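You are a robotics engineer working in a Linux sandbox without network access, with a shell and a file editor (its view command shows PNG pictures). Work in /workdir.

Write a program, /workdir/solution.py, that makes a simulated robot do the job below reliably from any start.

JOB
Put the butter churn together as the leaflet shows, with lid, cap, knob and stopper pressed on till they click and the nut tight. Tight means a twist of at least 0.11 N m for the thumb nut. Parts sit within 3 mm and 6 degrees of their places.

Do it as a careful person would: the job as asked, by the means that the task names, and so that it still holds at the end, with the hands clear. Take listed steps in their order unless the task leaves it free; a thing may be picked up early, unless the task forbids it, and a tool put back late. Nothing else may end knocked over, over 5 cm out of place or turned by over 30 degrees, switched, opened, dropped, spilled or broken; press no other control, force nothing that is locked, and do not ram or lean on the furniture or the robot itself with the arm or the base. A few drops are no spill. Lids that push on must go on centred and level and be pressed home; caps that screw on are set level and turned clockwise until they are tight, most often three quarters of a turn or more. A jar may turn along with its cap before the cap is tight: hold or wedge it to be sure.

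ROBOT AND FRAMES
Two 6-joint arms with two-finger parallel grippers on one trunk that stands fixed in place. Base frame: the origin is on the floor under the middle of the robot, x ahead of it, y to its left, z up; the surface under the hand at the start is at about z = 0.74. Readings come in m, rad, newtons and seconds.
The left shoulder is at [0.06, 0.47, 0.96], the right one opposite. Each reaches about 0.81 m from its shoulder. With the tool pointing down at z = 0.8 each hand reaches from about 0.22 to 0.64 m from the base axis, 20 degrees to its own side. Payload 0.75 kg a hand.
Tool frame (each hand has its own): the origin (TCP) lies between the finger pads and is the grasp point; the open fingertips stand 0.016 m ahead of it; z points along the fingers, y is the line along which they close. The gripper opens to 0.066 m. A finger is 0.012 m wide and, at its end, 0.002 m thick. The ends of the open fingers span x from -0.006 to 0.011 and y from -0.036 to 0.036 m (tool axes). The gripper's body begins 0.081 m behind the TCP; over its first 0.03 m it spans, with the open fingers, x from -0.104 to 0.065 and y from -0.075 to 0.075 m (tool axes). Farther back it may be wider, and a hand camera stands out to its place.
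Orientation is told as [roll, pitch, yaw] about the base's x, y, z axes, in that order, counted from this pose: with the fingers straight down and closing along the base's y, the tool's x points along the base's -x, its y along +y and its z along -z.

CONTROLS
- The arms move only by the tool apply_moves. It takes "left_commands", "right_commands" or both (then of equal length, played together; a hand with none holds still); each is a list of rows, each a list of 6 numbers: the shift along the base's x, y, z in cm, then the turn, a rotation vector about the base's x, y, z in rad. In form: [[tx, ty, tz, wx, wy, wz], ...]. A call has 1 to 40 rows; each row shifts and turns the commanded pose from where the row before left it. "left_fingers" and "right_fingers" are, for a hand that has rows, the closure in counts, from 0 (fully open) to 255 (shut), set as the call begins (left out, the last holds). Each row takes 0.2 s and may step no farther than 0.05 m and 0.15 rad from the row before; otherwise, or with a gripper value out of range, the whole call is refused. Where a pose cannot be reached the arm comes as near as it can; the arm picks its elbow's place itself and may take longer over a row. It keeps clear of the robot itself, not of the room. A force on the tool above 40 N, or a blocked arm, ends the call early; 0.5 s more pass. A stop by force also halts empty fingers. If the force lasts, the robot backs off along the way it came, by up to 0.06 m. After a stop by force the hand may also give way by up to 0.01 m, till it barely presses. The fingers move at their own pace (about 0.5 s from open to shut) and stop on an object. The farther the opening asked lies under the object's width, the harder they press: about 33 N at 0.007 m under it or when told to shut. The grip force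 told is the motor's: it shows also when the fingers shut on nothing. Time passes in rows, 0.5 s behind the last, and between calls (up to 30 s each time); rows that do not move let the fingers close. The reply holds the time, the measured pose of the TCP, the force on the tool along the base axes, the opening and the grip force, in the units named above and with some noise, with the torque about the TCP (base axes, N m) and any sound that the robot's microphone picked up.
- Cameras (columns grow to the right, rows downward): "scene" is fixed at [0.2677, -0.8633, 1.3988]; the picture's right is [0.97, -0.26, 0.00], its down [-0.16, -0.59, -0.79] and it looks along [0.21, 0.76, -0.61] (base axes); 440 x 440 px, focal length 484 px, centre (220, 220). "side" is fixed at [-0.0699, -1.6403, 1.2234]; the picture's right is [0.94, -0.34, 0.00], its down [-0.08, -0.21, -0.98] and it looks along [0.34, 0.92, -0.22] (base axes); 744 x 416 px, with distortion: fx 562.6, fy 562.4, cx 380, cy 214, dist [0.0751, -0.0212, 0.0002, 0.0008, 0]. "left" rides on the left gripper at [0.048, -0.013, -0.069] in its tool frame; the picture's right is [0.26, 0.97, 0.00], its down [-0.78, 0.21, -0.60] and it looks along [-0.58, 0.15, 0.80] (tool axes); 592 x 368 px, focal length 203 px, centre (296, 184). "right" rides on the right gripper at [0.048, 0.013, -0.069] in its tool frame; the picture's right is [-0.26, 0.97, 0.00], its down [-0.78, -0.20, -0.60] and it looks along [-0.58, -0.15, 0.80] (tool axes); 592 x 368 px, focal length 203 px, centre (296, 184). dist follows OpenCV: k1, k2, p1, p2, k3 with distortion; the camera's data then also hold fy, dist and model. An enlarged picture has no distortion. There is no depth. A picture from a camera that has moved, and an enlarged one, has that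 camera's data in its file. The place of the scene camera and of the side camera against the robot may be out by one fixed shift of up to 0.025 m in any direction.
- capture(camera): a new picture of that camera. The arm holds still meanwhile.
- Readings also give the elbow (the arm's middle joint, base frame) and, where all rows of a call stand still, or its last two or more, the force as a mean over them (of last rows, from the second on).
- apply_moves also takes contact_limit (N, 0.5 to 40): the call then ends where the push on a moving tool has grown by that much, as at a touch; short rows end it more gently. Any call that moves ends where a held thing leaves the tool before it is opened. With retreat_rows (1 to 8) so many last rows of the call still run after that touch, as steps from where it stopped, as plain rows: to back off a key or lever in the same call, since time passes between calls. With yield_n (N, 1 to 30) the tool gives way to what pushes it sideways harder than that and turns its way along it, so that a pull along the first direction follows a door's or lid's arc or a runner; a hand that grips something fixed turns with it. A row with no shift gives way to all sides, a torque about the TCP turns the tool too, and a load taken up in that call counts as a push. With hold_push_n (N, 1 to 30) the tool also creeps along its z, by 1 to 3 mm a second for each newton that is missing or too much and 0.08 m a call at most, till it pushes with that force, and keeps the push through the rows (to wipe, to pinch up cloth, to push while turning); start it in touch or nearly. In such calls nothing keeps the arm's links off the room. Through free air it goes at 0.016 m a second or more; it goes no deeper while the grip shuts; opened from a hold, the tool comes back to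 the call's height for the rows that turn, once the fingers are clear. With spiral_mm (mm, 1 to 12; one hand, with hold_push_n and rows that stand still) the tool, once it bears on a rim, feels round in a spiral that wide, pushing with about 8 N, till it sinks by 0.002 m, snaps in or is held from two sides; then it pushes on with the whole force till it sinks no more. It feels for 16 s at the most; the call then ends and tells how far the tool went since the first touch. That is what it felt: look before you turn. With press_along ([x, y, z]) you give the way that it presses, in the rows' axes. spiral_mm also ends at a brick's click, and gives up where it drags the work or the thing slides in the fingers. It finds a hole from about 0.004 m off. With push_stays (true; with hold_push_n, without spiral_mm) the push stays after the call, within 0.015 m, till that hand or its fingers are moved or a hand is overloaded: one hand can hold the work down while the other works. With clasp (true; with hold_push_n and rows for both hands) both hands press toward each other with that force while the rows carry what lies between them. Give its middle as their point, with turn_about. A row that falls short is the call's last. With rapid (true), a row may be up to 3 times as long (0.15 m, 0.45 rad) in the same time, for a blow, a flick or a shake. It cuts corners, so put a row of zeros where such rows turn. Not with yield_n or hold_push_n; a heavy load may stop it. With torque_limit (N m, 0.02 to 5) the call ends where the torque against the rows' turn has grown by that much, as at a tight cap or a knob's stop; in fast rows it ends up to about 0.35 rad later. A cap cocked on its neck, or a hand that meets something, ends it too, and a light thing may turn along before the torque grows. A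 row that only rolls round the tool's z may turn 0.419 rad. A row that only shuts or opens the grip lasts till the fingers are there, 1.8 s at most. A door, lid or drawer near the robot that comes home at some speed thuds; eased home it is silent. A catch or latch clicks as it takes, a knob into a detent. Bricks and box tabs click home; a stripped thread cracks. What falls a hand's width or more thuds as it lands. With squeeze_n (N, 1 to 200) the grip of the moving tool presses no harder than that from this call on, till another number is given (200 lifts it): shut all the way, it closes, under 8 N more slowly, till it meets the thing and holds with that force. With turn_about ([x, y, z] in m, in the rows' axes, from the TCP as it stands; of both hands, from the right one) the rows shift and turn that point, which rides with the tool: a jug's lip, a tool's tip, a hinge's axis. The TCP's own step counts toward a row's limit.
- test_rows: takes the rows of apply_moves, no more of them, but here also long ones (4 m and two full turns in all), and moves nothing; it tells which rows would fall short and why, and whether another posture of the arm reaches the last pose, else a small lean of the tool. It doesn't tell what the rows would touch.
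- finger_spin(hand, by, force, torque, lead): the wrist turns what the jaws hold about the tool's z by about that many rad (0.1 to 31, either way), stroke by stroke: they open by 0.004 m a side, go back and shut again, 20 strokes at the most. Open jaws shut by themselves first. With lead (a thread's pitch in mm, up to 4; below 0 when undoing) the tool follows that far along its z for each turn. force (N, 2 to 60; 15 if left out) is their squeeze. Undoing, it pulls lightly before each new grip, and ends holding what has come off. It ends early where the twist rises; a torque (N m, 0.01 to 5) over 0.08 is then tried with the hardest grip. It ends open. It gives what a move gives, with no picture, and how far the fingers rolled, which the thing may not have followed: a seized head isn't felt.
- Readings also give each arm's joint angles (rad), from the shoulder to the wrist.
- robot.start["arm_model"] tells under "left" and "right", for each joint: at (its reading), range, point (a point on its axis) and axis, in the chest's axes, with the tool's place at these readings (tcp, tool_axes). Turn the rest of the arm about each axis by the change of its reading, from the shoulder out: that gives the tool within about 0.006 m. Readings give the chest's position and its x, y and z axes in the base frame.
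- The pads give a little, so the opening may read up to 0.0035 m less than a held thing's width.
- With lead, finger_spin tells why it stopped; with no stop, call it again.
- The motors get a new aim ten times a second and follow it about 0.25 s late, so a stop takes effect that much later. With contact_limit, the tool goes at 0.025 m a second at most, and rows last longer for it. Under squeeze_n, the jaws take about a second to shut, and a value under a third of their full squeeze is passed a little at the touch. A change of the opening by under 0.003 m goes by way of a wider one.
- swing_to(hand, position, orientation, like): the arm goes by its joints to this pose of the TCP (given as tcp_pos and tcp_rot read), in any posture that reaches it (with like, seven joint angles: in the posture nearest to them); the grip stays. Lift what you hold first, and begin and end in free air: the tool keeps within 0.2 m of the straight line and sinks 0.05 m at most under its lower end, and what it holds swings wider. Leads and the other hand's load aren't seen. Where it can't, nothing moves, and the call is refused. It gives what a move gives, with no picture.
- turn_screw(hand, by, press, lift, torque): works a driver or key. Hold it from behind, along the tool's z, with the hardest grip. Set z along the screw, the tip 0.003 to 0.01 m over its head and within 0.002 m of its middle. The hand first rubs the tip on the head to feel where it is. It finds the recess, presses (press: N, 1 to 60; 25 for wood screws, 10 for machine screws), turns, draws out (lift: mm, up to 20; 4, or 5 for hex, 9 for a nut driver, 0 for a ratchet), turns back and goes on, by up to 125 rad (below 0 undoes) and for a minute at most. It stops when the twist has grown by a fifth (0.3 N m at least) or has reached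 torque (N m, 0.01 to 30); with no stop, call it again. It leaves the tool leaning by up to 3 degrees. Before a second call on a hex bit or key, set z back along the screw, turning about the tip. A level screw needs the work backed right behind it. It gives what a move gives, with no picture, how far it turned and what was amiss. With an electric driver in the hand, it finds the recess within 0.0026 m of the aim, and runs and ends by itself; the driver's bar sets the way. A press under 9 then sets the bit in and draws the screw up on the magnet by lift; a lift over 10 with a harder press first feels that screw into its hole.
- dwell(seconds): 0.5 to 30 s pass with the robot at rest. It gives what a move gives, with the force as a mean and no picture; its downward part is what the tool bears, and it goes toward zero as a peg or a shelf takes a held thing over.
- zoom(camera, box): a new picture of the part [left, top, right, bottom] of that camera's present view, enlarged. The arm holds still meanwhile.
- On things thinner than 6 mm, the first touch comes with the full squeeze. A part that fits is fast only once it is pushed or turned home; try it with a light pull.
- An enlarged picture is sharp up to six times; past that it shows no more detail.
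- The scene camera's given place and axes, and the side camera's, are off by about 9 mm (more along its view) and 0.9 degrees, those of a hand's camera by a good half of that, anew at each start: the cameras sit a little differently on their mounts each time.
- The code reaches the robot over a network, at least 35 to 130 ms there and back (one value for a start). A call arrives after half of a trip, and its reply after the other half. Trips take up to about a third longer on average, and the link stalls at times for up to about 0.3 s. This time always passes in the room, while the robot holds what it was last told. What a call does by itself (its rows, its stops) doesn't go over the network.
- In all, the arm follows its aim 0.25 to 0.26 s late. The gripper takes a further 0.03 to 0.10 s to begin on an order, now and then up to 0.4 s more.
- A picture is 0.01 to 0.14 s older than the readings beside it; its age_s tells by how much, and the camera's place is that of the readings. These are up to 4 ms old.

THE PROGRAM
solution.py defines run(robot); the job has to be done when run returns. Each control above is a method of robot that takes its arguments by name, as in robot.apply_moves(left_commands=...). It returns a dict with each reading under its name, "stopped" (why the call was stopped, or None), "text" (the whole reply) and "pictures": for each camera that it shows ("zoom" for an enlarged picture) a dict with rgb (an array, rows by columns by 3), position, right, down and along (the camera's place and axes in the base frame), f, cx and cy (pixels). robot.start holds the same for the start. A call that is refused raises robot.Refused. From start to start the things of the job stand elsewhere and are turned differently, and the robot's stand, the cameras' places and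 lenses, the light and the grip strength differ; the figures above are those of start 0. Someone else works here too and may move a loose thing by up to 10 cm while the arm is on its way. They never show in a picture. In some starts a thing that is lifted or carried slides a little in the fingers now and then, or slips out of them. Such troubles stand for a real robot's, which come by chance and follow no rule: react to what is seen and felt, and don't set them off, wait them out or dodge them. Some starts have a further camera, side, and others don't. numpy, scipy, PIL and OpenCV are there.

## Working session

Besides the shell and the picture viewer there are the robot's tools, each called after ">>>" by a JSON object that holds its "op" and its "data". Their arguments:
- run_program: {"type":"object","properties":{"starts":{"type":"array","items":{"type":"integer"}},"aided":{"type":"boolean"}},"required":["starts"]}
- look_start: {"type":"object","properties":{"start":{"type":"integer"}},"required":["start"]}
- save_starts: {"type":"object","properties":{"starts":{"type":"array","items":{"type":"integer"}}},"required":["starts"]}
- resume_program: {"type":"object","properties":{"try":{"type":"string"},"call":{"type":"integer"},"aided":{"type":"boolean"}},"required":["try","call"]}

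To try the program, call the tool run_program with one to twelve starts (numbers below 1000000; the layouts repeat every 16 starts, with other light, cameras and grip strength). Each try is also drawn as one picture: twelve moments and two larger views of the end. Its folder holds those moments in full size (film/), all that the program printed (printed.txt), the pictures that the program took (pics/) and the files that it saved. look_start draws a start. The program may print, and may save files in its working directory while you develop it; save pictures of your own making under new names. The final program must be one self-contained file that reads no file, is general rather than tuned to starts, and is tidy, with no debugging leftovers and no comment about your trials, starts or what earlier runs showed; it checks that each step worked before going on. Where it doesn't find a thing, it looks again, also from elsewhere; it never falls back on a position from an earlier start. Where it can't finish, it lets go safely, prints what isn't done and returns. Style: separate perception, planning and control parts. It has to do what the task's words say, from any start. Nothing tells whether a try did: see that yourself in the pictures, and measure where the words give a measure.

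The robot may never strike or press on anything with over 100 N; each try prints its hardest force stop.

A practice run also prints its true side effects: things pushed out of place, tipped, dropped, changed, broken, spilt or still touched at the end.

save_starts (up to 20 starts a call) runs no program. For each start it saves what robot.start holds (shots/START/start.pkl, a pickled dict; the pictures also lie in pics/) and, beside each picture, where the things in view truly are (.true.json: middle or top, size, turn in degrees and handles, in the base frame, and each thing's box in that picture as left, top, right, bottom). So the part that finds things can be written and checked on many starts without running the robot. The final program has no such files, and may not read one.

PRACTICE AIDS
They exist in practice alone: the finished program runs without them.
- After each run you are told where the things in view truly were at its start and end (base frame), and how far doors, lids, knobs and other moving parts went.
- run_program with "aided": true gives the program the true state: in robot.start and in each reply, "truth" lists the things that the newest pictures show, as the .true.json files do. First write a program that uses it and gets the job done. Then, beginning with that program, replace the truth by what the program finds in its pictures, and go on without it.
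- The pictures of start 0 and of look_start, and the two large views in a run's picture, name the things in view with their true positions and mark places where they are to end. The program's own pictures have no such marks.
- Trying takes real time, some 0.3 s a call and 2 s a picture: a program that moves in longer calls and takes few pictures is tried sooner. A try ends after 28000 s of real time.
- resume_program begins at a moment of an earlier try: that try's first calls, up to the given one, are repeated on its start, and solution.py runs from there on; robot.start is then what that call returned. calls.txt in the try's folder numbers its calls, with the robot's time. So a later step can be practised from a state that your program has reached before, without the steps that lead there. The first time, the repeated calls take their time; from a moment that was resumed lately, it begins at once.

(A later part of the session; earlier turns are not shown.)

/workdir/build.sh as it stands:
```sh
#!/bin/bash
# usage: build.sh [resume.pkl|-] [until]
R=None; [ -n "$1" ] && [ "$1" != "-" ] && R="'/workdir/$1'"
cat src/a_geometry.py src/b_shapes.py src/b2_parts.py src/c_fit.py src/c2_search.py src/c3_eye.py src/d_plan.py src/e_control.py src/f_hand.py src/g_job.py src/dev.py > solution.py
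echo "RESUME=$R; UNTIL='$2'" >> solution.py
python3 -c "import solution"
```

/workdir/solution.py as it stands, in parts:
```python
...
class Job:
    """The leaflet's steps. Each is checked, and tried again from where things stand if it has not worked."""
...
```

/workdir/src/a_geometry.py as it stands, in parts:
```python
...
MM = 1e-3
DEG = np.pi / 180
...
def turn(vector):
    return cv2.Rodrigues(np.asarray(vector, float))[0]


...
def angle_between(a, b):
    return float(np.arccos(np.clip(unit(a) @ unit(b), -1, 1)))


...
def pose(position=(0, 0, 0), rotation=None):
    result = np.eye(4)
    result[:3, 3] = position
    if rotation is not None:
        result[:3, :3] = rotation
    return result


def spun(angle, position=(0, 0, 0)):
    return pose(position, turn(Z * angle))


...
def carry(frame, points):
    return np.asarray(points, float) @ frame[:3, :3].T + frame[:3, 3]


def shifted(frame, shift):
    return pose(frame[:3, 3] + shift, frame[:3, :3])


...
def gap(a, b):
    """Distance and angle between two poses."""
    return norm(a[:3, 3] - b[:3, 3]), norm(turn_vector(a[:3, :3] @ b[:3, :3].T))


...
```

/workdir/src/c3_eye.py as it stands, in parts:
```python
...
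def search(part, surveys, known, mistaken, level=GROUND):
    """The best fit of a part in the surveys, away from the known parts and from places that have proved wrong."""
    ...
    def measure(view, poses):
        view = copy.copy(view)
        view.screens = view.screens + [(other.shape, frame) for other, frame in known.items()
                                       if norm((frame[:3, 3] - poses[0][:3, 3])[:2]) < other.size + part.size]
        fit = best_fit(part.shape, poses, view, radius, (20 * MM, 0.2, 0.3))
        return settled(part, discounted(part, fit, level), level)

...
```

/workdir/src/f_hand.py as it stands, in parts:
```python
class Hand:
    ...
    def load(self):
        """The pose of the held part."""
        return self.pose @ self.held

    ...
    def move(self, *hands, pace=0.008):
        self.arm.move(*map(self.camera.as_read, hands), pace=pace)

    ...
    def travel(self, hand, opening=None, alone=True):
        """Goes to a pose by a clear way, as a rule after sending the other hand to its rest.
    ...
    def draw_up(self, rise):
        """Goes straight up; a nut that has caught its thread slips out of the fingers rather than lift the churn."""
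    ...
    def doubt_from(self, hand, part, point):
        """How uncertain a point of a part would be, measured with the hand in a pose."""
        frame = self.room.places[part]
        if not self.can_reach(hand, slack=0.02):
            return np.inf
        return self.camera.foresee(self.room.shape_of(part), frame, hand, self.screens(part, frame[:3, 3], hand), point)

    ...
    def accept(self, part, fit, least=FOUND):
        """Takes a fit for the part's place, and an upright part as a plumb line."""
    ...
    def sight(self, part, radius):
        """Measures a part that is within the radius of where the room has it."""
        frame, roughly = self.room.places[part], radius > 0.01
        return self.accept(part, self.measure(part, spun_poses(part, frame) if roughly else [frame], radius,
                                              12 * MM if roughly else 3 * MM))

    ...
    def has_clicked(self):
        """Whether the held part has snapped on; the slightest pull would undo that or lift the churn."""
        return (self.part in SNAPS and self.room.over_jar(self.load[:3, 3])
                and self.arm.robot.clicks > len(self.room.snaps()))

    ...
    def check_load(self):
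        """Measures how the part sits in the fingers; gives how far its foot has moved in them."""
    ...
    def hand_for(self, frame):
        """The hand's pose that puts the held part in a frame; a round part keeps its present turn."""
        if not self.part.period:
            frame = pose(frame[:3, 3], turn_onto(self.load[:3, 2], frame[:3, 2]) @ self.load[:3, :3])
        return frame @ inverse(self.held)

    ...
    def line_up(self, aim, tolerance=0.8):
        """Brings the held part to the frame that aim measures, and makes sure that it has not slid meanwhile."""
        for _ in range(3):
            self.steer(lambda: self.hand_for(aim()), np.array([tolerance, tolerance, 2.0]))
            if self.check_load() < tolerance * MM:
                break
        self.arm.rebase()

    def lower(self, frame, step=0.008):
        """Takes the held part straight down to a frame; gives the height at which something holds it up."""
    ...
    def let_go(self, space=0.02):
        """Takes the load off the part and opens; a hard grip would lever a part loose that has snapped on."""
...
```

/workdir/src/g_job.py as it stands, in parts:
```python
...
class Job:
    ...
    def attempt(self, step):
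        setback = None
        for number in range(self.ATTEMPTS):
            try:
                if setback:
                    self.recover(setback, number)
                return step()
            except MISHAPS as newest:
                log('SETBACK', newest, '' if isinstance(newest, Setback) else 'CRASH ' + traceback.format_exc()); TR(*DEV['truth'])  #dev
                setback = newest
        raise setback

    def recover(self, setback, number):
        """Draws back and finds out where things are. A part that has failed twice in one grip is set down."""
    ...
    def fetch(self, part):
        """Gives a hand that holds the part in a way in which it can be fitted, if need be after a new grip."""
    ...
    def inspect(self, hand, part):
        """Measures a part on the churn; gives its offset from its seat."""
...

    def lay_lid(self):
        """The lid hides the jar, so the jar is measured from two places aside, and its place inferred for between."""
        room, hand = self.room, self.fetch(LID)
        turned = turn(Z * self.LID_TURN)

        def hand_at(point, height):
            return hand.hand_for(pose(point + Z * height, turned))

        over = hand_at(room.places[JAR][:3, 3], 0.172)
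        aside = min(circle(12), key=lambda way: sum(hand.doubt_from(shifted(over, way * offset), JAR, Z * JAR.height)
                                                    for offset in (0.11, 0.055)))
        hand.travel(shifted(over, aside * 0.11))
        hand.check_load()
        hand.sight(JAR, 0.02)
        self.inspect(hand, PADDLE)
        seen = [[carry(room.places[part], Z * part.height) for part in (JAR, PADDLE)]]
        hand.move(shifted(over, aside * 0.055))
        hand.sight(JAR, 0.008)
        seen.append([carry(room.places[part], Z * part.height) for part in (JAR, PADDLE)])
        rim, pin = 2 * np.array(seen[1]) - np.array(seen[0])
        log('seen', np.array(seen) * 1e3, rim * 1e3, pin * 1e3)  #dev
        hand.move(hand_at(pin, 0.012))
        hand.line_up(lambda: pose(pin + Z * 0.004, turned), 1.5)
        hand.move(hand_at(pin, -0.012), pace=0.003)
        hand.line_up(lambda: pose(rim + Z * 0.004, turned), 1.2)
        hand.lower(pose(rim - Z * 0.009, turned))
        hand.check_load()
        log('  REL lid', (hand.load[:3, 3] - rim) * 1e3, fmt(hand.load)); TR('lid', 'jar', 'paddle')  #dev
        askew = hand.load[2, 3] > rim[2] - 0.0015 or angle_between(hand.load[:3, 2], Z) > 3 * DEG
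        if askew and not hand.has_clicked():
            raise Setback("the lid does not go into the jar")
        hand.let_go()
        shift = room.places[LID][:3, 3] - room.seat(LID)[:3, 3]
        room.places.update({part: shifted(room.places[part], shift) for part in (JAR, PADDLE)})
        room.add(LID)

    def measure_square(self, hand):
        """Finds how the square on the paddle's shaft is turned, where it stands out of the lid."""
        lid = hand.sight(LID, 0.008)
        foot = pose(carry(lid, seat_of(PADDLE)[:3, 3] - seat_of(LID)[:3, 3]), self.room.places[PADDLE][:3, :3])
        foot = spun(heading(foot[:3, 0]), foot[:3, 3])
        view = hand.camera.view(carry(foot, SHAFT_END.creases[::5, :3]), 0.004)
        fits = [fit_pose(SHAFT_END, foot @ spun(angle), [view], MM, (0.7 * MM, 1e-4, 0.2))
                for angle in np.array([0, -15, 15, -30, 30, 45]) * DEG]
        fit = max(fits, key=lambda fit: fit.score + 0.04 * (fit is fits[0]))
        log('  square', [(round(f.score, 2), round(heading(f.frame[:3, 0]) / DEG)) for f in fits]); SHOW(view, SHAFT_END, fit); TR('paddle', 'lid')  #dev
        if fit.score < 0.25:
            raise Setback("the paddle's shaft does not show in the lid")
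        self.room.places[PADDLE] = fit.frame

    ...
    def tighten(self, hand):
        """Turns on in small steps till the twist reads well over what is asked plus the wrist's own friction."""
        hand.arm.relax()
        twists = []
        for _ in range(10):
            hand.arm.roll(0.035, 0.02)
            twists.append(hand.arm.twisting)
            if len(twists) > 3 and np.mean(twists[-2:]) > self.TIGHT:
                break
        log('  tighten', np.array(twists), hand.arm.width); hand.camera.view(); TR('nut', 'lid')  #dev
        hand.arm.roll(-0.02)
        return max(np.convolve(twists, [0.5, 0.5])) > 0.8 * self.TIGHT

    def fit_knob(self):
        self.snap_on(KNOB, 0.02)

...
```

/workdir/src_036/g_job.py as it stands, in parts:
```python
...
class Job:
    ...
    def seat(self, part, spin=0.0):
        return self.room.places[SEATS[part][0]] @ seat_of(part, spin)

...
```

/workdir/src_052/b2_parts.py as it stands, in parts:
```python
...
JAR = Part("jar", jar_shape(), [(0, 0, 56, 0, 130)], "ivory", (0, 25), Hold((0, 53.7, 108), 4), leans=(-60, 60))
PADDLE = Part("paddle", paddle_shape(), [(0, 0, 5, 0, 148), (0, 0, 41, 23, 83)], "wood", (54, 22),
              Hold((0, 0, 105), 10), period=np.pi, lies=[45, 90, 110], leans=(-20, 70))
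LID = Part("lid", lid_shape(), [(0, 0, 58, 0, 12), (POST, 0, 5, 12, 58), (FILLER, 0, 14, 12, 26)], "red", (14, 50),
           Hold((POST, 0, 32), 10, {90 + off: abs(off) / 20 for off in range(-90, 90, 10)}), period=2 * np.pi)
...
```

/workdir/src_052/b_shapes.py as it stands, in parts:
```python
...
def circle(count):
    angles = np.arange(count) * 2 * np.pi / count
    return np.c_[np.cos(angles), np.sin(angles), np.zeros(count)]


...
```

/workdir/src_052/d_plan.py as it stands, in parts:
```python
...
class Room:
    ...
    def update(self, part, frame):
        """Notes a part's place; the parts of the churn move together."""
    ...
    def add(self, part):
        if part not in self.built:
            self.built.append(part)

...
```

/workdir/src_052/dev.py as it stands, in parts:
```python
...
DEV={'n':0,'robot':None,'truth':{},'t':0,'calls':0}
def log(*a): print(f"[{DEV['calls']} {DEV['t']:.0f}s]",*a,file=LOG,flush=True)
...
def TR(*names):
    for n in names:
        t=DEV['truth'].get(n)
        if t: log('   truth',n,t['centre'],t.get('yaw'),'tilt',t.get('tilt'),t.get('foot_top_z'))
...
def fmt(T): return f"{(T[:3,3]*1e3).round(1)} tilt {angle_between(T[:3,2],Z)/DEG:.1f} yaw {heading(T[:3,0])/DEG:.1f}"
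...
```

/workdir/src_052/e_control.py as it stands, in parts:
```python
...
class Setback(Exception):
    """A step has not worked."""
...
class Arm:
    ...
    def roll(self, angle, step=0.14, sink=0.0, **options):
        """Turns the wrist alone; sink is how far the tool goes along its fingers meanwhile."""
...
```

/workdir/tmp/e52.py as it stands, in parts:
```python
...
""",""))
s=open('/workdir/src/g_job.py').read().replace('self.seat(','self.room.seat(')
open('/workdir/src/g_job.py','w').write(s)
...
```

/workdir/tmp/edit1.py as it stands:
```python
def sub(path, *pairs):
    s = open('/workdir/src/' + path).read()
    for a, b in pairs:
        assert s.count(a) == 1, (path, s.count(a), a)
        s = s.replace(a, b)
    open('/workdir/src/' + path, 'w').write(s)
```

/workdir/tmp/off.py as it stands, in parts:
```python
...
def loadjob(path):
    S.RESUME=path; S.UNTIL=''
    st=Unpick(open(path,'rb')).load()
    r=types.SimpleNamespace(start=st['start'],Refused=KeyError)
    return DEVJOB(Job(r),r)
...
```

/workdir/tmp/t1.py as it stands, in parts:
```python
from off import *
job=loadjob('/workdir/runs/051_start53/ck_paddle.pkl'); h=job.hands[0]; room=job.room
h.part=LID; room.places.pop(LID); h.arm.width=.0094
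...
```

```bash
cd /workdir; cat src/b2_parts.py; cat src/c_fit.py | sed -n 1,162p
```

```text
FULL_OPENING = 0.066
FINGERTIP, NUT_GRIP = np.array([[3.0, 0, 16.0], [1.6, 0, 16.0]]) * MM
TABLE, BOARD, GROUND = 0.74, 0.748, 0.744
FARTHEST = 0.8  # no arm reaches the table farther ahead

# Distances in mm: the lid's post and filler from its middle, the crank's pin from the wheel's.
POST, FILLER, CRANK = 38.0, -34.0, 50.7
GEAR_TEETH, WHEEL_TEETH = 12, 26
JAR_RINGS = np.array([54.1, 42.2])
JAR_WEIGHT = 6.5  # N


def finger_ring(z, opening, side):
    """Corners of a finger's section, in mm."""
    back = 16 - z
    near, far, inner, outer = 8 + 0.198 * back, -1.94 - 0.358 * back, 0.101 * back - 0.1, 1.63 + 0.446 * back
    return [(x, side * (opening / MM / 2 + y), z)
            for x, y in ((near, inner), (near, outer), (far, outer), (far, inner))]


def jaws(opening):
    """The two fingers in the tool's frame."""
    shape = Shape()
    for side in (-1, 1):
        shape.taper(finger_ring(16, opening, side), finger_ring(-22, opening, side), "black")
        shape.solid(finger_ring(-21, opening, side) + finger_ring(-42, opening, side))
        shape.solid([(x, side * (opening / MM / 2 + y), z) for y in (6.2, 31) for x, z in
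                     ((-24, -41), (20, -39), (26.5, -45), (28, -52), (24, -58), (20, -80), (-25, -80))])
    return shape


def jar_shape():
    shape = Shape().lathe([(55.5, 1), (55.5, 130), (51.6, 130)], solid=False)
    shape.lathe([(radius, 0) for radius in JAR_RINGS], solid=False)
    return shape.lathe([(11.1, 7.3), (11.1, 23.3), (8.3, 23.3), (5.2, 20.1), (5.2, 8)], "ivory", faint=(4,))


def shaft_end_shape(step):
    """The square and the pin at the top of the paddle."""
    shape = Shape().prism(box(-3.2, 3.2, 3.2), 129.8, 139.3, step=step)
    return shape.lathe([(2.6, 139.3), (2.6, 145.6), (1.7, 147.8), (0, 147.8)])


def paddle_shape():
    shape = shaft_end_shape(1.5).lathe([(0, 0), (3.5, 0), (5, 2), (5, 129.8), (2.5, 129.8)], "steel", faint=(2, 4))
    for k, (low, high) in enumerate([(23.7, 50.7), (57.9, 84.7)] * 2):
        shape.prism(box(6, 41, 2.75) @ turn(Z * k * np.pi / 2)[:2, :2].T, low, high, "wood", step=3.5)
    return shape


def lid_shape():
    shape = Shape().lathe([(48.5, 0), (51, 8.2), (58, 8.2), (58, 14.2), (12, 14.2)], "red", faint=(4,))
    shape.lathe([(11.5, 15.2), (5.3, 15.2), (5.3, 5)], "brass", faint=(2,))
    shape.lathe([(13.9, 14.2), (13.9, 25.8), (10, 25.8), (10, 5)], "red", at=(FILLER, 0), faint=(3,))
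    shape.lathe([(11, 14.2), (11, 16.2), (5, 16.2)], "red", at=(POST, 0), faint=(2,))
    return shape.lathe([(5, 16.2), (5, 47.3), (4, 47.3), (4, 55.5), (3, 57.6), (0, 57.6)], "steel", at=(POST, 0))


def gear_shape():
    shape = Shape().lathe([(0, 0), (9.33, 0), (9.33, 9.5), (5.5, 9.5)], "brass", faint=(3,))
    shape.teeth(GEAR_TEETH, 15 * DEG, [(9.33, 1.3), (12, 1.1), (13.8, 0.4)], 0.1, 9.4)
    return shape.prism(box(-3.55, 3.55, 3.55), 0, 9.5, step=0.9, hole=True)


def wheel_shape():
    shape = Shape().lathe([(0, 0), (23.5, 0), (23.5, 9.6), (11, 9.6), (11, 30.2), (5.35, 30.2), (5.35, 9)],
                          "ivory", faint=(6,))
    shape.teeth(WHEEL_TEETH, 0.0, [(23.5, 1.3), (26, 1.25), (28, 0.35)], 0.2, 9.4)
    shape.prism(box(9, 58.1, 7), 25.6, 29.6, "ivory", hidden=(3,))
    return shape.lathe([(3.4, 29.6), (3.4, 45.1), (2.3, 46.1), (0, 46.1)], "steel", at=(CRANK, 0))


def turned_shape(material, *profile, faint=()):
    return Shape().lathe(profile, material, faint=faint)


class Hold:
    """A place to grip a part, in mm: the point on which the fingertips close, and the width there.

    They close along the part's y, turned by one of the turns (degrees, each with its cost) or by half a round more.
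    A round part has no turns.
    """

    def __init__(self, point, width, turns=None):
        self.point, self.width = np.array(point) * MM, width * MM
        self.turns = turns and [((angle + half) * DEG, cost) for angle, cost in turns.items() for half in (0, 180)]


class Part:
    """A loose thing: its looks, its bulk as cylinders (x, y, radius, low, high), and where it can be held.

    mark is the height and the radius of its most telling patch, which is of the given material.
    period is the turn after which it looks the same, 0 for a round thing; lies are its tilts once it has fallen over.
    leans is the range of the fingers' angle to its axis (degrees) in which it can be put in its place.
    """

    def __init__(self, name, shape, bulk, material, mark, *holds, period=0.0, lies=(), leans=(-10, 10)):
        self.name, self.shape, self.material, self.period, self.lies = name, shape, material, period, lies
        self.bulk, self.mark, self.holds, self.width = np.array(bulk) * MM, np.array(mark) * MM, holds, holds[0].width
        self.leans = np.array(leans) * DEG
        self.corners = shape.creases[ConvexHull(shape.creases[:, :3]).vertices, :3]
        self.hull = np.vstack([circle(12 if r < 0.02 else 24) * r + (x, y, z) for x, y, r, low, high in self.bulk
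                               for z in np.linspace(low, high, 2 + int((high - low) / 0.03))])
        self.height = self.hull[:, 2].max()
        self.middle = np.array([0, 0, self.height / 2])
        self.size = float(np.ptp(self.hull, axis=0).max())

    def lowest(self, frame):
        return carry(frame, self.corners)[:, 2].min()

    def highest(self, frame):
        return carry(frame, self.corners)[:, 2].max()

    def allows(self, lean, excess):
        return self.leans[0] - excess < lean < self.leans[1] + excess

    def distance(self, points):
        """The least distance from points in the part's frame to its bulk, below 0 inside."""
        out = np.linalg.norm(points[:, None, :2] - self.bulk[:, :2], axis=2) - self.bulk[:, 2]
        up = np.maximum(self.bulk[:, 3] - points[:, 2:], points[:, 2:] - self.bulk[:, 4])
        return np.min(np.hypot(np.maximum(out, 0), np.maximum(up, 0)) + np.minimum(np.maximum(out, up), 0))


JAR = Part("jar", jar_shape(), [(0, 0, 56, 0, 130)], "ivory", (0, 25), Hold((0, 53.7, 108), 4), leans=(-60, 60))
PADDLE = Part("paddle", paddle_shape(), [(0, 0, 5, 0, 148), (0, 0, 41, 23, 83)], "wood", (54, 22),
              Hold((0, 0, 105), 10), period=np.pi, lies=[45, 90, 110], leans=(-20, 70))
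LID = Part("lid", lid_shape(), [(0, 0, 58, 0, 12), (POST, 0, 5, 12, 58), (FILLER, 0, 14, 12, 26)], "red", (14, 50),
           Hold((POST, 0, 32), 10, {90 + off: abs(off) / 20 for off in range(-90, 90, 10)}), period=2 * np.pi)
GEAR = Part("gear", gear_shape(), [(0, 0, 13.8, 0, 9.5)], "brass", (6, 12),
            Hold((0, 0, 2.5), 27, dict.fromkeys(range(0, 180, 30), 0)), period=np.pi / 2, lies=[90])
CAP = Part("cap", turned_shape("black", (2.75, 8), (2.75, 1.1), (3.8, 0), (8, 0), (8, 11), (6, 13), (0, 13),
                               faint=(0,)),
           [(0, 0, 8, 0, 13)], "black", (7, 8), Hold((0, 0, 3.5), 16), lies=[90])
WHEEL = Part("wheel", wheel_shape(),
             [(0, 0, 28, 0, 9.5), (0, 0, 11, 9, 30), *((x, 0, 7, 25, 29.6) for x in (13, 21, 29, 37, 45, 52)),
              (CRANK, 0, 3.4, 30, 46)], "ivory", (12, 26),
             Hold((0, 0, 15), 22, {off: abs(off) / 40 for off in range(-20, 21, 10)}),
             Hold((CRANK, 0, 33.5), 7, {90 + off: 2 + abs(off) / 60 for off in range(-90, 90, 10)}), period=2 * np.pi)
NUT = Part("nut", turned_shape("steel", (4.35, 1), (5.35, 0), (12.5, 0), (13.5, 1), (13.5, 11), (12.5, 12), (4.35, 12),
                               (4.35, 2), faint=(7,)),
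           [(0, 0, 13.5, 0, 12)], "steel", (7, 13), Hold((0, 0, 4), 26), lies=[90], leans=(0, 0))
KNOB = Part("knob", turned_shape("wood", (3.5, 8), (3.5, 1.1), (4.6, 0), (9.5, 0), (9.5, 30), (7.5, 32), (0, 32),
                                 faint=(0,)),
            [(0, 0, 9.5, 0, 32)], "wood", (16, 12), Hold((0, 0, 16), 19), lies=[90])
STOPPER = Part("stopper", turned_shape("blue", (0, 0), (8, 0), (9.8, 4), (9.8, 10), (13, 10), (13, 19.9), (11, 22),
                                       (0, 22), faint=(2,)),
               [(0, 0, 10, 0, 10), (0, 0, 13, 10, 22)], "blue", (14, 13), Hold((0, 0, 12.5), 26), lies=[65])
PARTS = [JAR, PADDLE, LID, GEAR, CAP, WHEEL, NUT, KNOB, STOPPER]
SNAPS = [LID, CAP, KNOB, STOPPER]
SHAFT_END = shaft_end_shape(0.7)

# Where each part's origin belongs: on which other part, and where in that one's frame (mm).
SEATS = {PADDLE: (JAR, (0, 0, 8)), LID: (JAR, (0, 0, 122)), GEAR: (LID, (0, 0, 15.5)), CAP: (LID, (0, 0, 26.1)),
         WHEEL: (LID, (POST, 0, 16.2)), NUT: (LID, (POST, 0, 47.5)), KNOB: (WHEEL, (CRANK, 0, 29.6)),
         STOPPER: (LID, (FILLER, 0, 15.8))}
THREAD_LENGTH, THREAD_PITCH = 6.9 * MM, 1.25 * MM
# The round parts that, once on, never shift against another one, with their places in its frame (mm).
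RIDERS = {LID: {part: SEATS[part][1] for part in (CAP, NUT, STOPPER)}, WHEEL: {NUT: (0, 0, 31.3)}}


def seat_of(part, spin=0.0):
    return spun(spin, np.array(SEATS[part][1]) * MM)


# =============================================================================
# Perception
# =============================================================================

class View:
    """A picture with the pose of its camera and the things that stand in its way."""

    def __init__(self, picture, camera=None, screens=()):
        self.rgb = picture["rgb"]
        self.f, self.centre = picture["f"], np.array([picture["cx"], picture["cy"]]) - 0.5
        self.camera = camera_pose(picture) if camera is None else camera
        self.screens = list(screens)
        self.size = np.array(self.rgb.shape[1::-1])
        self.tones = np.log(self.rgb.astype(np.float32) + 20)
        self.blurs = {}

    @property
    def eye(self):
        return self.camera[:3, 3]

    def blurred(self, sigma):
        if sigma not in self.blurs:
            self.blurs[sigma] = cv2.GaussianBlur(self.tones, (0, 0), sigma)
        return self.blurs[sigma]

    def project(self, points):
        local = (np.asarray(points) - self.eye) @ self.camera[:3, :3]
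        return self.centre + self.f * local[..., :2] / np.maximum(local[..., 2:], 1e-3)

    def ray(self, pixels):
        flat = (np.asarray(pixels, float) - self.centre) / self.f
        return unit(np.concatenate([flat, np.ones_like(flat[..., :1])], axis=-1) @ self.camera[:3, :3].T)

    def on_level(self, pixels, height):
        rays = self.ray(pixels)
        return self.eye + rays * (height - self.eye[2]) / np.minimum(rays[..., 2:], -1e-3)

    def scale(self, point):
        """Pixels per metre at a point."""
        return self.f / np.maximum((point - self.eye) @ self.camera[:3, 2], 0.02)

    def shows(self, points, margin=3):
        pixels = self.project(points)
        free = np.all((pixels > margin) & (pixels < self.size - 1 - margin), axis=1)
        for shape, frame in self.screens:
            back = inverse(frame)
            free &= ~shape.hides(carry(back, points), carry(back, self.eye))
        return free

    def edges(self, shape, frame):
        """A shape's edge points in its own frame, their pixels and their normals in the picture."""
        points, tangents = shape.outline(carry(inverse(frame), self.eye))
        placed = carry(frame, points)
        pixels = self.project(placed)
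        along = self.project(placed + tangents @ frame[:3, :3].T * 1e-4) - pixels
        keep = self.shows(placed) & (np.hypot(*along.T) > 0.15e-4 * self.scale(frame[:3, 3]))
        return points[keep], pixels[keep], unit(along[keep])[:, ::-1] * [1, -1]

    def steps(self, pixels, normals, pace, reach=9, most=4):
        """Offsets and strengths of the strongest colour steps across each edge point."""
        image = self.blurred(round(max(0.6, 0.55 * pace), 1))
        offsets = np.arange(-reach - 2, reach + 3) * pace
        across = pixels[:, None] + offsets[None, :, None] * normals[:, None]
        aside = (normals[:, ::-1] * [1, -1])[:, None] * max(pace, 1.2)
        lines = [cv2.remap(image, (across + k * aside).astype(np.float32), None, cv2.INTER_LINEAR,
                           borderMode=cv2.BORDER_REPLICATE) for k in (-1, 0, 1)]
        mean = sum(lines) / 3
        slope = np.sqrt(np.mean((mean[:, 2:] - mean[:, :-2]) ** 2, axis=2))
        sideways = np.sqrt(np.mean((lines[2] - lines[0])[:, 2:-2] ** 2, axis=2)) * pace / max(pace, 1.2)
        left, middle, right = slope[:, :-2], slope[:, 1:-1], slope[:, 2:]
        peak = (middle > left) & (middle >= right) & (middle > 1.3 * sideways)
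        faint = max(0.02, 2.5 * np.median(slope.min(axis=1) + np.quantile(slope, 0.3, axis=1)))
        strength = np.where(peak, middle ** 2 / (middle ** 2 + (1.5 * faint) ** 2), 0)
        place = offsets[2:-2] + pace * 0.5 * (left - right) / np.minimum(left - 2 * middle + right, -1e-6) * peak
        best = np.argsort(-middle * peak, axis=1)[:, :most]
        return np.take_along_axis(place, best, 1), np.take_along_axis(strength, best, 1)


def camera_pose(picture):
    axes = Rotation.from_matrix(np.array([picture["right"], picture["down"], picture["along"]]).T)
    return pose(picture["position"], axes.as_matrix())


class Fit:
    """A fitted pose, the share of the edges that were found, and the pose's uncertainty."""

    def __init__(self, frame, score=0.0, count=0, spread_of_pose=None):
        self.frame, self.score, self.count, self.covariance = frame, score, count, spread_of_pose
        self.colour, self.shown, self.hand = 0.5, 1.0, None

    @property
    def merit(self):
        return self.score * (0.5 + 0.5 * self.colour) * min(1.0, self.count / 40)

    def doubt(self, point=(0, 0, 0)):
        """Standard deviation of a point of the thing, in its worst direction."""
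        if self.covariance is None:
            return np.inf
        rates = np.hstack([np.eye(3), np.cross(np.eye(3), np.asarray(point, float)).T])
        return float(np.sqrt(np.linalg.eigvalsh(rates @ self.covariance @ rates.T)[-1]))


def fit_pose(shape, guess, views, search=2 * MM, freedom=(20 * MM, 0.3, 0.3), anchor=None):
    """Moves a shape from a guess until its edges lie on the pictures' edges.

    freedom says how far the place, the lean and the spin may differ from the anchor's.
    A thing that changes between the views has a list of shapes.
    """
    shapes = shape if isinstance(shape, list) else [shape] * len(views)
    frame, anchor = guess.copy(), guess if anchor is None else anchor
    stiffness = np.diag(1 / np.repeat(freedom, (3, 2, 1)) ** 2)
    finest = min(1 / view.scale(frame[:3, 3]) for view in views)
    widths = [search]
    while widths[-1] > 3.5 * finest:
        widths.append(widths[-1] * 0.55)
    for width in widths + [widths[-1]]:
        matches = []
        for view, shown in zip(views, shapes):
            points, pixels, normals = view.edges(shown, frame)
            scales = view.scale(carry(frame, points))
            near = scales > 1.45 * scales.min(initial=np.inf)
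            for group in (near, ~near):
                if group.sum() >= 8:
                    scale = scales[group].mean()
                    offsets, strengths = view.steps(pixels[group], normals[group], max(0.8, width * scale / 7))
                    found = np.sum(pixels[group] * normals[group], axis=1)[:, None] + offsets
                    matches.append((view, points[group], normals[group], found, strengths,
                                    max(0.7, width * scale / 4), scale))
        if not matches:
            return Fit(guess)
        linear = [(*edge_misses(view, frame, points, normals, found), strengths, sigma)
                  for view, points, normals, found, strengths, sigma, _ in matches]
        homeward = np.r_[frame[:3, :3].T @ (anchor[:3, 3] - frame[:3, 3]),
                         turn_vector(frame[:3, :3].T @ anchor[:3, :3])]
        step = np.zeros(6)
        for ease in (1.6, 1.2, 1.0, 0.8):
            normal, pull = stiffness.copy(), stiffness @ homeward
            for misses, rates, strengths, sigma in linear:
                likely = strengths * np.exp(-0.5 * ((misses - (rates @ step)[:, None]) / (sigma * ease)) ** 2)
                weights = likely / (likely.sum(axis=1, keepdims=True) + 0.15) / (sigma * ease) ** 2
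                normal += rates.T @ (rates * weights.sum(axis=1)[:, None])
                pull += rates.T @ np.sum(weights * misses, axis=1)
            step = np.linalg.solve(normal, pull)
        frame = frame @ pose(step[:3], turn(step[3:]))
    hits = []
    for view, points, normals, found, strengths, _, scale in matches:
        misses, _ = edge_misses(view, frame, points, normals, found)
        hits.append(np.max(strengths * np.exp(-0.5 * (misses / max(0.9, 0.18 * MM * scale)) ** 2), axis=1))
    hits = np.concatenate(hits)
    return Fit(frame, float(hits.mean()), len(hits), np.linalg.inv(normal))


def edge_misses(view, frame, points, normals, found):
    """Pixels from each edge point to its candidates, and how they change with the pose."""
    seen = inverse(view.camera) @ frame
    local = carry(seen, points)
    flat = local[:, :2] / local[:, 2:]
    misses = found - np.sum((view.centre + view.f * flat) * normals, axis=1)[:, None]
    gradient = view.f / local[:, 2:] * np.c_[normals, -np.sum(normals * flat, axis=1)] @ seen[:3, :3]
    return misses, np.hstack([gradient, np.cross(points, gradient)])
```

```bash
cd /workdir; python3 - <<'E'
import glob,re
import numpy as np
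for f in sorted(glob.glob('runs/0[45][0-9]_start*/log.txt')):
    if int(f[5:8])<47: continue
    t=open(f).read()
    m=re.search(r'===== lid(.*?)(=====|\Z)',t,re.S)
    if not m: continue
    s=m.group(1)
    for blk in s.split('] seen ')[1:]:
        misses=re.findall(r'miss \[(.*?)\] ([\d.]+)',blk.split('REL lid')[0].split('SETBACK')[0])
        rel=re.search(r'REL lid \[(.*?)\].*tilt ([\d.]+)',blk)
        z=[float(a.split()[2]) for a,b in misses]
        print(f[5:-8],'z',[round(v) for v in z], 'REL',rel and (rel.group(1),rel.group(2)))
E
```

```text
047_start11 z [-5, 2, -10, 0, 2] REL (' 0.14 -0.58 -5.98', '1.1')
047_start14 z [-7, 1, -9, 2] REL (' 0.66  1.22 -4.02', '0.4')
047_start2 z [-3, 2, -21, 0] REL ('-0.15 -1.28 -4.93', '0.5')
047_start20 z [-6, 1, -10, 0] REL (' 0.07  0.35 -5.09', '1.1')
047_start22 z [-7, 4, 0, -7, 2, 0] REL (' 1.3  -0.03 -5.39', '0.5')
047_start26 z [-6, 1, -13, -2] REL (' 1.42 -0.71 -4.25', '1.2')
047_start30 z [-7, 2, -9, -2] REL (' 0.85  0.8  -3.73', '1.2')
047_start4 z [-5, 1, -18, 2, -1, -3, 0, 0, 2] REL ('-0.63 -0.13 -3.54', '1.0')
047_start6 z [-7, 2, -10, 0, -1] REL (' 1.67 -0.02 -5.16', '0.7')
047_start7 z [-7, 1, -10, -1, 0] REL ('-0.57 -0.05 -5.24', '1.0')
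047_start8 z [-4, 1, -11, 0] REL (' 0.9  -0.4  -5.77', '1.0')
047_start9 z [-4, 5, -1, 4, 1, -12, -2] REL ('-0.06  0.32 -4.72', '0.9')
048_start11 z [-6, 2, -10, 0] REL ('-0.09 -0.92 -6.01', '1.2')
048_start16 z [-4, 4, -1, -10, 1, 0] REL ('-0.14  0.03 -3.57', '0.9')
048_start19 z [-4, 3, 0, -11, 0] REL ('-0.87  0.56 -8.15', '0.6')
048_start21 z [-5, 1, -8, 0] REL ('-1.29  0.33 -8.45', '0.7')
048_start23 z [-4, 3, 1, -9, 0] REL ('-1.16  0.18 -5.05', '0.1')
048_start27 z [-5, 3, 2, -1, -8, -1, 0, 1] REL ('-0.04 -0.89 -5.84', '0.6')
048_start28 z [-7, 1, -8, 1] REL ('-0.21 -1.1  -4.88', '0.5')
048_start33 z [-6, 1, -11, 0] REL (' 0.24 -0.91 -5.51', '1.0')
048_start42 z [-5, 0, -10, 1] REL (' 0.94 -0.32 -4.7 ', '0.5')
048_start45 z [-6, 0, -8, 1, 1] REL (' 1.34 -1.56 -4.65', '0.8')
048_start47 z [-7, 2, 0, -8, 1] REL (' 0.26 -0.9  -3.83', '1.1')
048_start7 z [-6, 1, -10, 0] REL ('-0.51 -0.52 -5.29', '0.1')
049_start11 z [-6, 1, -9, 1, 2] REL (' 0.13 -0.88 -5.27', '0.8')
049_start16 z [-4, 1, -10, 0, 1] REL ('-0.05  0.22 -3.18', '0.9')
049_start19 z [-4, 0, 7, 1, -11, -1] REL (' 0.39  0.59 -5.24', '0.8')
049_start21 z [-5, 2, 1, -12, -1] REL ('-1.31 -0.44 -4.73', '0.9')
049_start22 z [-9, 2, -1, -10, -2, 0] REL (' 2.1  -0.31 -4.42', '1.3')
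049_start23 z [-6, 2, -16, -8, -7, -5, 9, 6] REL None
049_start23 z [-6, 1, -11, 0, 0] REL (' 0.5  -2.1  -1.11', '4.4')
049_start23 z [-6, 0, -11, -1] REL ('-1.32 -0.48 -4.34', '0.9')
049_start27 z [-6, 0, -8, 0, 1, 2] REL (' 0.7  -1.05 -5.49', '0.9')
049_start28 z [-6, 2, -9, 0] REL ('-0.52 -0.67 -5.45', '1.2')
049_start33 z [-5, 1, -9, 0] REL (' 0.05 -0.92 -5.34', '0.3')
049_start45 z [-6, 2, -11, 0] REL (' 1.52 -1.83 -4.54', '1.2')
049_start47 z [-7, 2, -1, -11, 2, -1] REL (' 0.24 -0.73 -3.89', '1.2')
049_start7 z [-6, 1, 1, -10, -1] REL ('-0.28 -0.5  -4.93', '0.4')
050_start48 z [-8, 5, -1, -9, 1, 0] REL ('-0.25 -0.5  -5.3 ', '1.0')
050_start49 z [-6, 1, -9, -1] REL ('-0.46 -1.53 -5.27', '0.6')
050_start50 z [-7, -1, -9, 1] REL ('-0.13 -1.34 -5.96', '1.1')
050_start51 z [-8, 0, -10, 2, -1] REL (' 1.49  1.56 -3.62', '1.1')
050_start52 z [-7, 2, 0, -11, -1, 4, -1] REL ('-0.62  0.28 -4.61', '1.1')
050_start53 z [-6, 0, -10, 3, -1] REL ('  1.13   0.8  -10.67', '0.1')
050_start54 z [-4, 2, -10, -2, 1] REL (' 1.81 -0.64 -5.75', '1.3')
050_start56 z [-4, 3, 0, -11, 0, -1] REL (' 0.4  -0.54 -6.65', '0.6')
050_start57 z [-7, 0, -11, 4, -1, 1] REL ('-0.07  0.11 -5.09', '0.3')
050_start58 z [-7, 3, 1, -12, 0] REL (' 1.13 -0.78 -2.55', '1.3')
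050_start61 z [-6, 1, -10, 0, -1] REL ('-0.17 -1.87 -5.18', '1.2')
050_start62 z [-6, 4, -1, -10, 1] REL (' 0.74  0.93 -4.03', '1.2')
051_start19 z [-4, 2, 1, -10, -1] REL (' 1.1   1.   -4.67', '1.2')
051_start49 z [-7, 1, -9, -1] REL (' 0.27 -1.88 -4.92', '1.1')
051_start53 z [-6, 2, -11, 0, 0] REL (' 1.9   0.34 -1.19', '4.4')
051_start53 z [-16, -8, -4, -2, -4, -7, -2, -5, -4, -4, 3, 4, 3] REL None
051_start53 z [-4, 3, 1, -18, -9, -5, -2, -6, 1, 1, 1, 2, 1, -1, 3, 2, 5, 2] REL ('-0.39 -2.32 -6.36', '0.1')
051_start54 z [-4, 2, -12, -1, 0] REL (' 1.89 -0.11 -6.19', '1.3')
051_start57 z [-4, 2, -11, 0, 0] REL (' 1.    0.22 -5.36', '1.2')
051_start61 z [-7, 2, -11, -2, 2] REL (' 0.9  -1.36 -5.36', '0.7')
051_start64 z [-4, 2, -9, 0, -1] REL ('-1.03 -0.41 -3.9 ', '0.9')
051_start66 z [-4, 1, -10, 1, -1] REL (' 0.   -0.91 -5.05', '1.0')
051_start68 z [-6, 0, -11, 0] REL ('-0.35  0.23 -4.66', '0.1')
051_start71 z [-5, 2, -10, 0, -1] REL ('-1.    0.44 -5.62', '0.6')
051_start74 z [-7, 0, -7, 3, 2] REL (' 1.05 -0.67 -3.8 ', '0.8')
051_start75 z [-6, 1, -10, 0] REL (' 0.11 -1.05 -5.57', '0.2')
```

```bash
cd /workdir/tmp; cat > e64.py <<'E'
from edit1 import sub
s=open('/workdir/src/g_job.py').read()
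a=s.index('    def lay_lid(self):'); b=s.index('    def measure_square(self, hand):')
new='''    def lay_lid(self):
        room, hand = self.room, self.fetch(LID)
        rim, pin = self.gauge_jar(hand)
        hand.move(hand.hand_for(spun(self.LID_TURN, pin + Z * 0.012)))
        self.sink_lid(hand, rim + self.sink_lid(hand, pin, 12 * MM, 8.5 * MM), 9 * MM, 1.5 * MM)
        hand.let_go()
        shift = room.places[LID][:3, 3] - room.seat(LID)[:3, 3]
        room.places.update({part: shifted(room.places[part], shift) for part in (JAR, PADDLE)})
        room.add(LID)

    def gauge_jar(self, hand):
        """The lid hides the jar's rim and the paddle's pin: they are measured from two places aside, and their places
        inferred for the hand above them."""
        places = self.room.places

        def tops():
            return np.array([carry(places[part], Z * part.height) for part in (JAR, PADDLE)])

        def doubt(aside):
            return sum(hand.doubt_from(shifted(over, aside * share), JAR, Z * JAR.height) for share in (1, 0.5))

        over = hand.hand_for(spun(self.LID_TURN, places[JAR][:3, 3] + Z * 0.172))
        aside = min(np.vstack([circle(12) * 0.11, circle(12) * 0.09]), key=doubt)
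        log('aside', aside, doubt(aside) * 1e3)  #dev
        hand.travel(shifted(over, aside))
        hand.check_load()
        hand.sight(JAR, 0.02)
        self.inspect(hand, PADDLE)
        far = tops()
        hand.move(shifted(over, aside / 2))
        fit = hand.measure(JAR, [places[JAR]], 0.008, freedom=(5 * MM, 0.02, 0.2))
        if angle_between(fit.frame[:3, 2], Z) > 2 * DEG or gap(fit.frame, places[JAR])[0] > 8 * MM:
            raise Setback("the two views of the jar do not agree")
        hand.accept(JAR, fit)
        log('seen', far * 1e3, tops() * 1e3)  #dev
        return 2 * tops() - far

    def sink_lid(self, hand, point, depth, enough):
        """Lowers the lid round a hidden point, feeling about for where it sinks enough; gives how far off that is."""
        for shift in [np.zeros(3), *circle(4) * 2 * MM]:
            frame = spun(self.LID_TURN, point + shift)
            hand.line_up(lambda: shifted(frame, Z * 0.004), 1.2)
            hand.lower(shifted(frame, -Z * depth))
            hand.check_load()
            sunk = point[2] - hand.load[2, 3]
            log('  REL lid', depth, (hand.load[:3, 3] - point) * 1e3, fmt(hand.load)); TR('lid', 'jar', 'paddle')  #dev
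            if hand.has_clicked() or sunk > enough and angle_between(hand.load[:3, 2], Z) < 3 * DEG:
                return shift
            hand.draw_up(sunk + 0.008)
            hand.check_load()
        raise Setback("the lid does not go into the jar")

'''
open('/workdir/src/g_job.py','w').write(s[:a]+new+s[b:])
sub('g_job.py',
('''                if setback:
                    self.recover(setback, number)
''','''                if setback:
                    print("trying again, as", setback)
                    self.recover(setback, number)
'''),
('''        hand.arm.roll(-0.02)
        return max(np.convolve(twists, [0.5, 0.5])) > 0.8 * self.TIGHT
''','''        hand.arm.roll(-0.02)
        twist = max(np.convolve(twists, [0.5, 0.5]))
        print(f"the nut bears a twist of {twist:.2f} N m")
        return twist > 0.8 * self.TIGHT
'''))
E
python3 e64.py; cd ..; ./build.sh; sed -n 1,197p src/a_geometry.py | grep -n "def spun" -A4
cat > tmp/t64.py <<'E'
from off import *
import glob
for ck in sorted(glob.glob('/workdir/runs/051_start*/ck_paddle.pkl')):
    job=loadjob(ck); room=job.room
    t=open(ck.replace('ck_paddle.pkl','log.txt')).read()
    import re
    m=re.search(r'===== lid.*?lean (\w+).*?gripped \S+ \S+ \[(.*?)\] tilt (\S+) yaw (\S+)',t,re.S)
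    hand=[h for h in job.hands if h.name==m.group(1)][0]
    p=np.array([float(v) for v in m.group(2).split()])*MM; yaw=float(m.group(4))*DEG
    hand.part=LID; hand.held=pose(p,turn(Z*yaw)@turn(X*np.pi)); hand.arm.width=0.0094
    over=hand.hand_for(spun(np.pi,room.places[JAR][:3,3]+Z*.172))
    out=[]
    for a in np.vstack([circle(12)*.11,circle(12)*.09]):
        d=[hand.doubt_from(shifted(over,a*s),JAR,Z*JAR.height)*1e3 for s in (1,.5)]
        out.append((round(sum(d),2),tuple((a[:2]*1e3).round().astype(int).tolist())))
    print(ck[18:26],hand.name,round(yaw/DEG),sorted(out)[:6])
E
cd tmp; python3 t64.py
```

```text
80:def spun(angle, position=(0, 0, 0)):
81-    return pose(position, turn(Z * angle))
82-
83-
84-def inverse(frame):
start19/ left -90 [(0.73, (90, 0)), (1.61, (95, 55)), (1.79, (55, 95)), (1.86, (-95, -55)), (1.86, (78, 45)), (3.14, (-78, -45))]
start49/ left 90 [(0.72, (95, 55)), (0.99, (78, 45)), (1.0, (110, 0)), (1.24, (90, 0)), (2.54, (55, 95)), (3.44, (45, 78))]
start53/ left -90 [(0.55, (110, 0)), (0.68, (90, 0)), (1.22, (-95, -55)), (1.39, (95, 55)), (1.55, (-78, -45)), (1.55, (55, 95))]
start54/ left 90 [(1.08, (110, 0)), (1.33, (90, 0)), (2.07, (95, 55)), (2.67, (78, 45)), (6.82, (45, 78)), (6.92, (55, 95))]
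start57/ left -90 [(0.61, (90, 0)), (1.3, (95, 55)), (1.39, (-95, -55)), (1.49, (78, 45)), (1.98, (55, 95)), (2.16, (-78, -45))]
start61/ left 90 [(0.83, (95, 55)), (0.92, (90, 0)), (1.28, (78, 45)), (1.9, (55, 95)), (2.77, (45, 78)), (7.49, (0, 110))]
start64/ left -90 [(0.64, (90, 0)), (1.11, (-95, -55)), (1.44, (-78, -45)), (1.45, (95, 55)), (1.6, (78, 45)), (1.78, (55, 95))]
start66/ left 90 [(0.85, (110, 0)), (1.11, (90, 0)), (2.08, (95, 55)), (2.81, (78, 45)), (6.47, (55, 95)), (6.67, (45, 78))]
start68/ left -90 [(0.57, (110, 0)), (0.71, (90, 0)), (1.18, (-95, -55)), (1.52, (55, 95)), (1.55, (-78, -45)), (1.55, (95, 55))]
start71/ left -90 [(0.64, (90, 0)), (1.13, (-95, -55)), (1.31, (95, 55)), (1.5, (-78, -45)), (1.5, (78, 45)), (1.58, (55, 95))]
start74/ left 90 [(1.09, (90, 0)), (1.71, (95, 55)), (2.08, (78, 45)), (5.27, (45, 78)), (5.78, (55, 95)), (15.7, (0, 90))]
start75/ left 90 [(0.8, (110, 0)), (0.96, (90, 0)), (1.05, (95, 55)), (1.35, (78, 45)), (2.27, (55, 95)), (3.42, (45, 78))]
```

```bash
cd /workdir; ./build.sh - lid; cat >> solution.py <<'E'
_gauge=Job.gauge_jar
def _spoilt(self,hand):
    tops=_gauge(self,hand)
    if DEV.get('spoilt'): return tops
    DEV['spoilt']=True
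    rng=np.random.default_rng(int(abs(self.link.start['left_tcp_pos'][1])*1e5))
    off=turn(Z*rng.uniform(0,2*np.pi))@X*rng.uniform(3,5)*MM
    log('INJECT',off*1e3)
    return tops+off
Job.gauge_jar=_spoilt
E
python3 -c "import solution"
```

```text
(no output)
```

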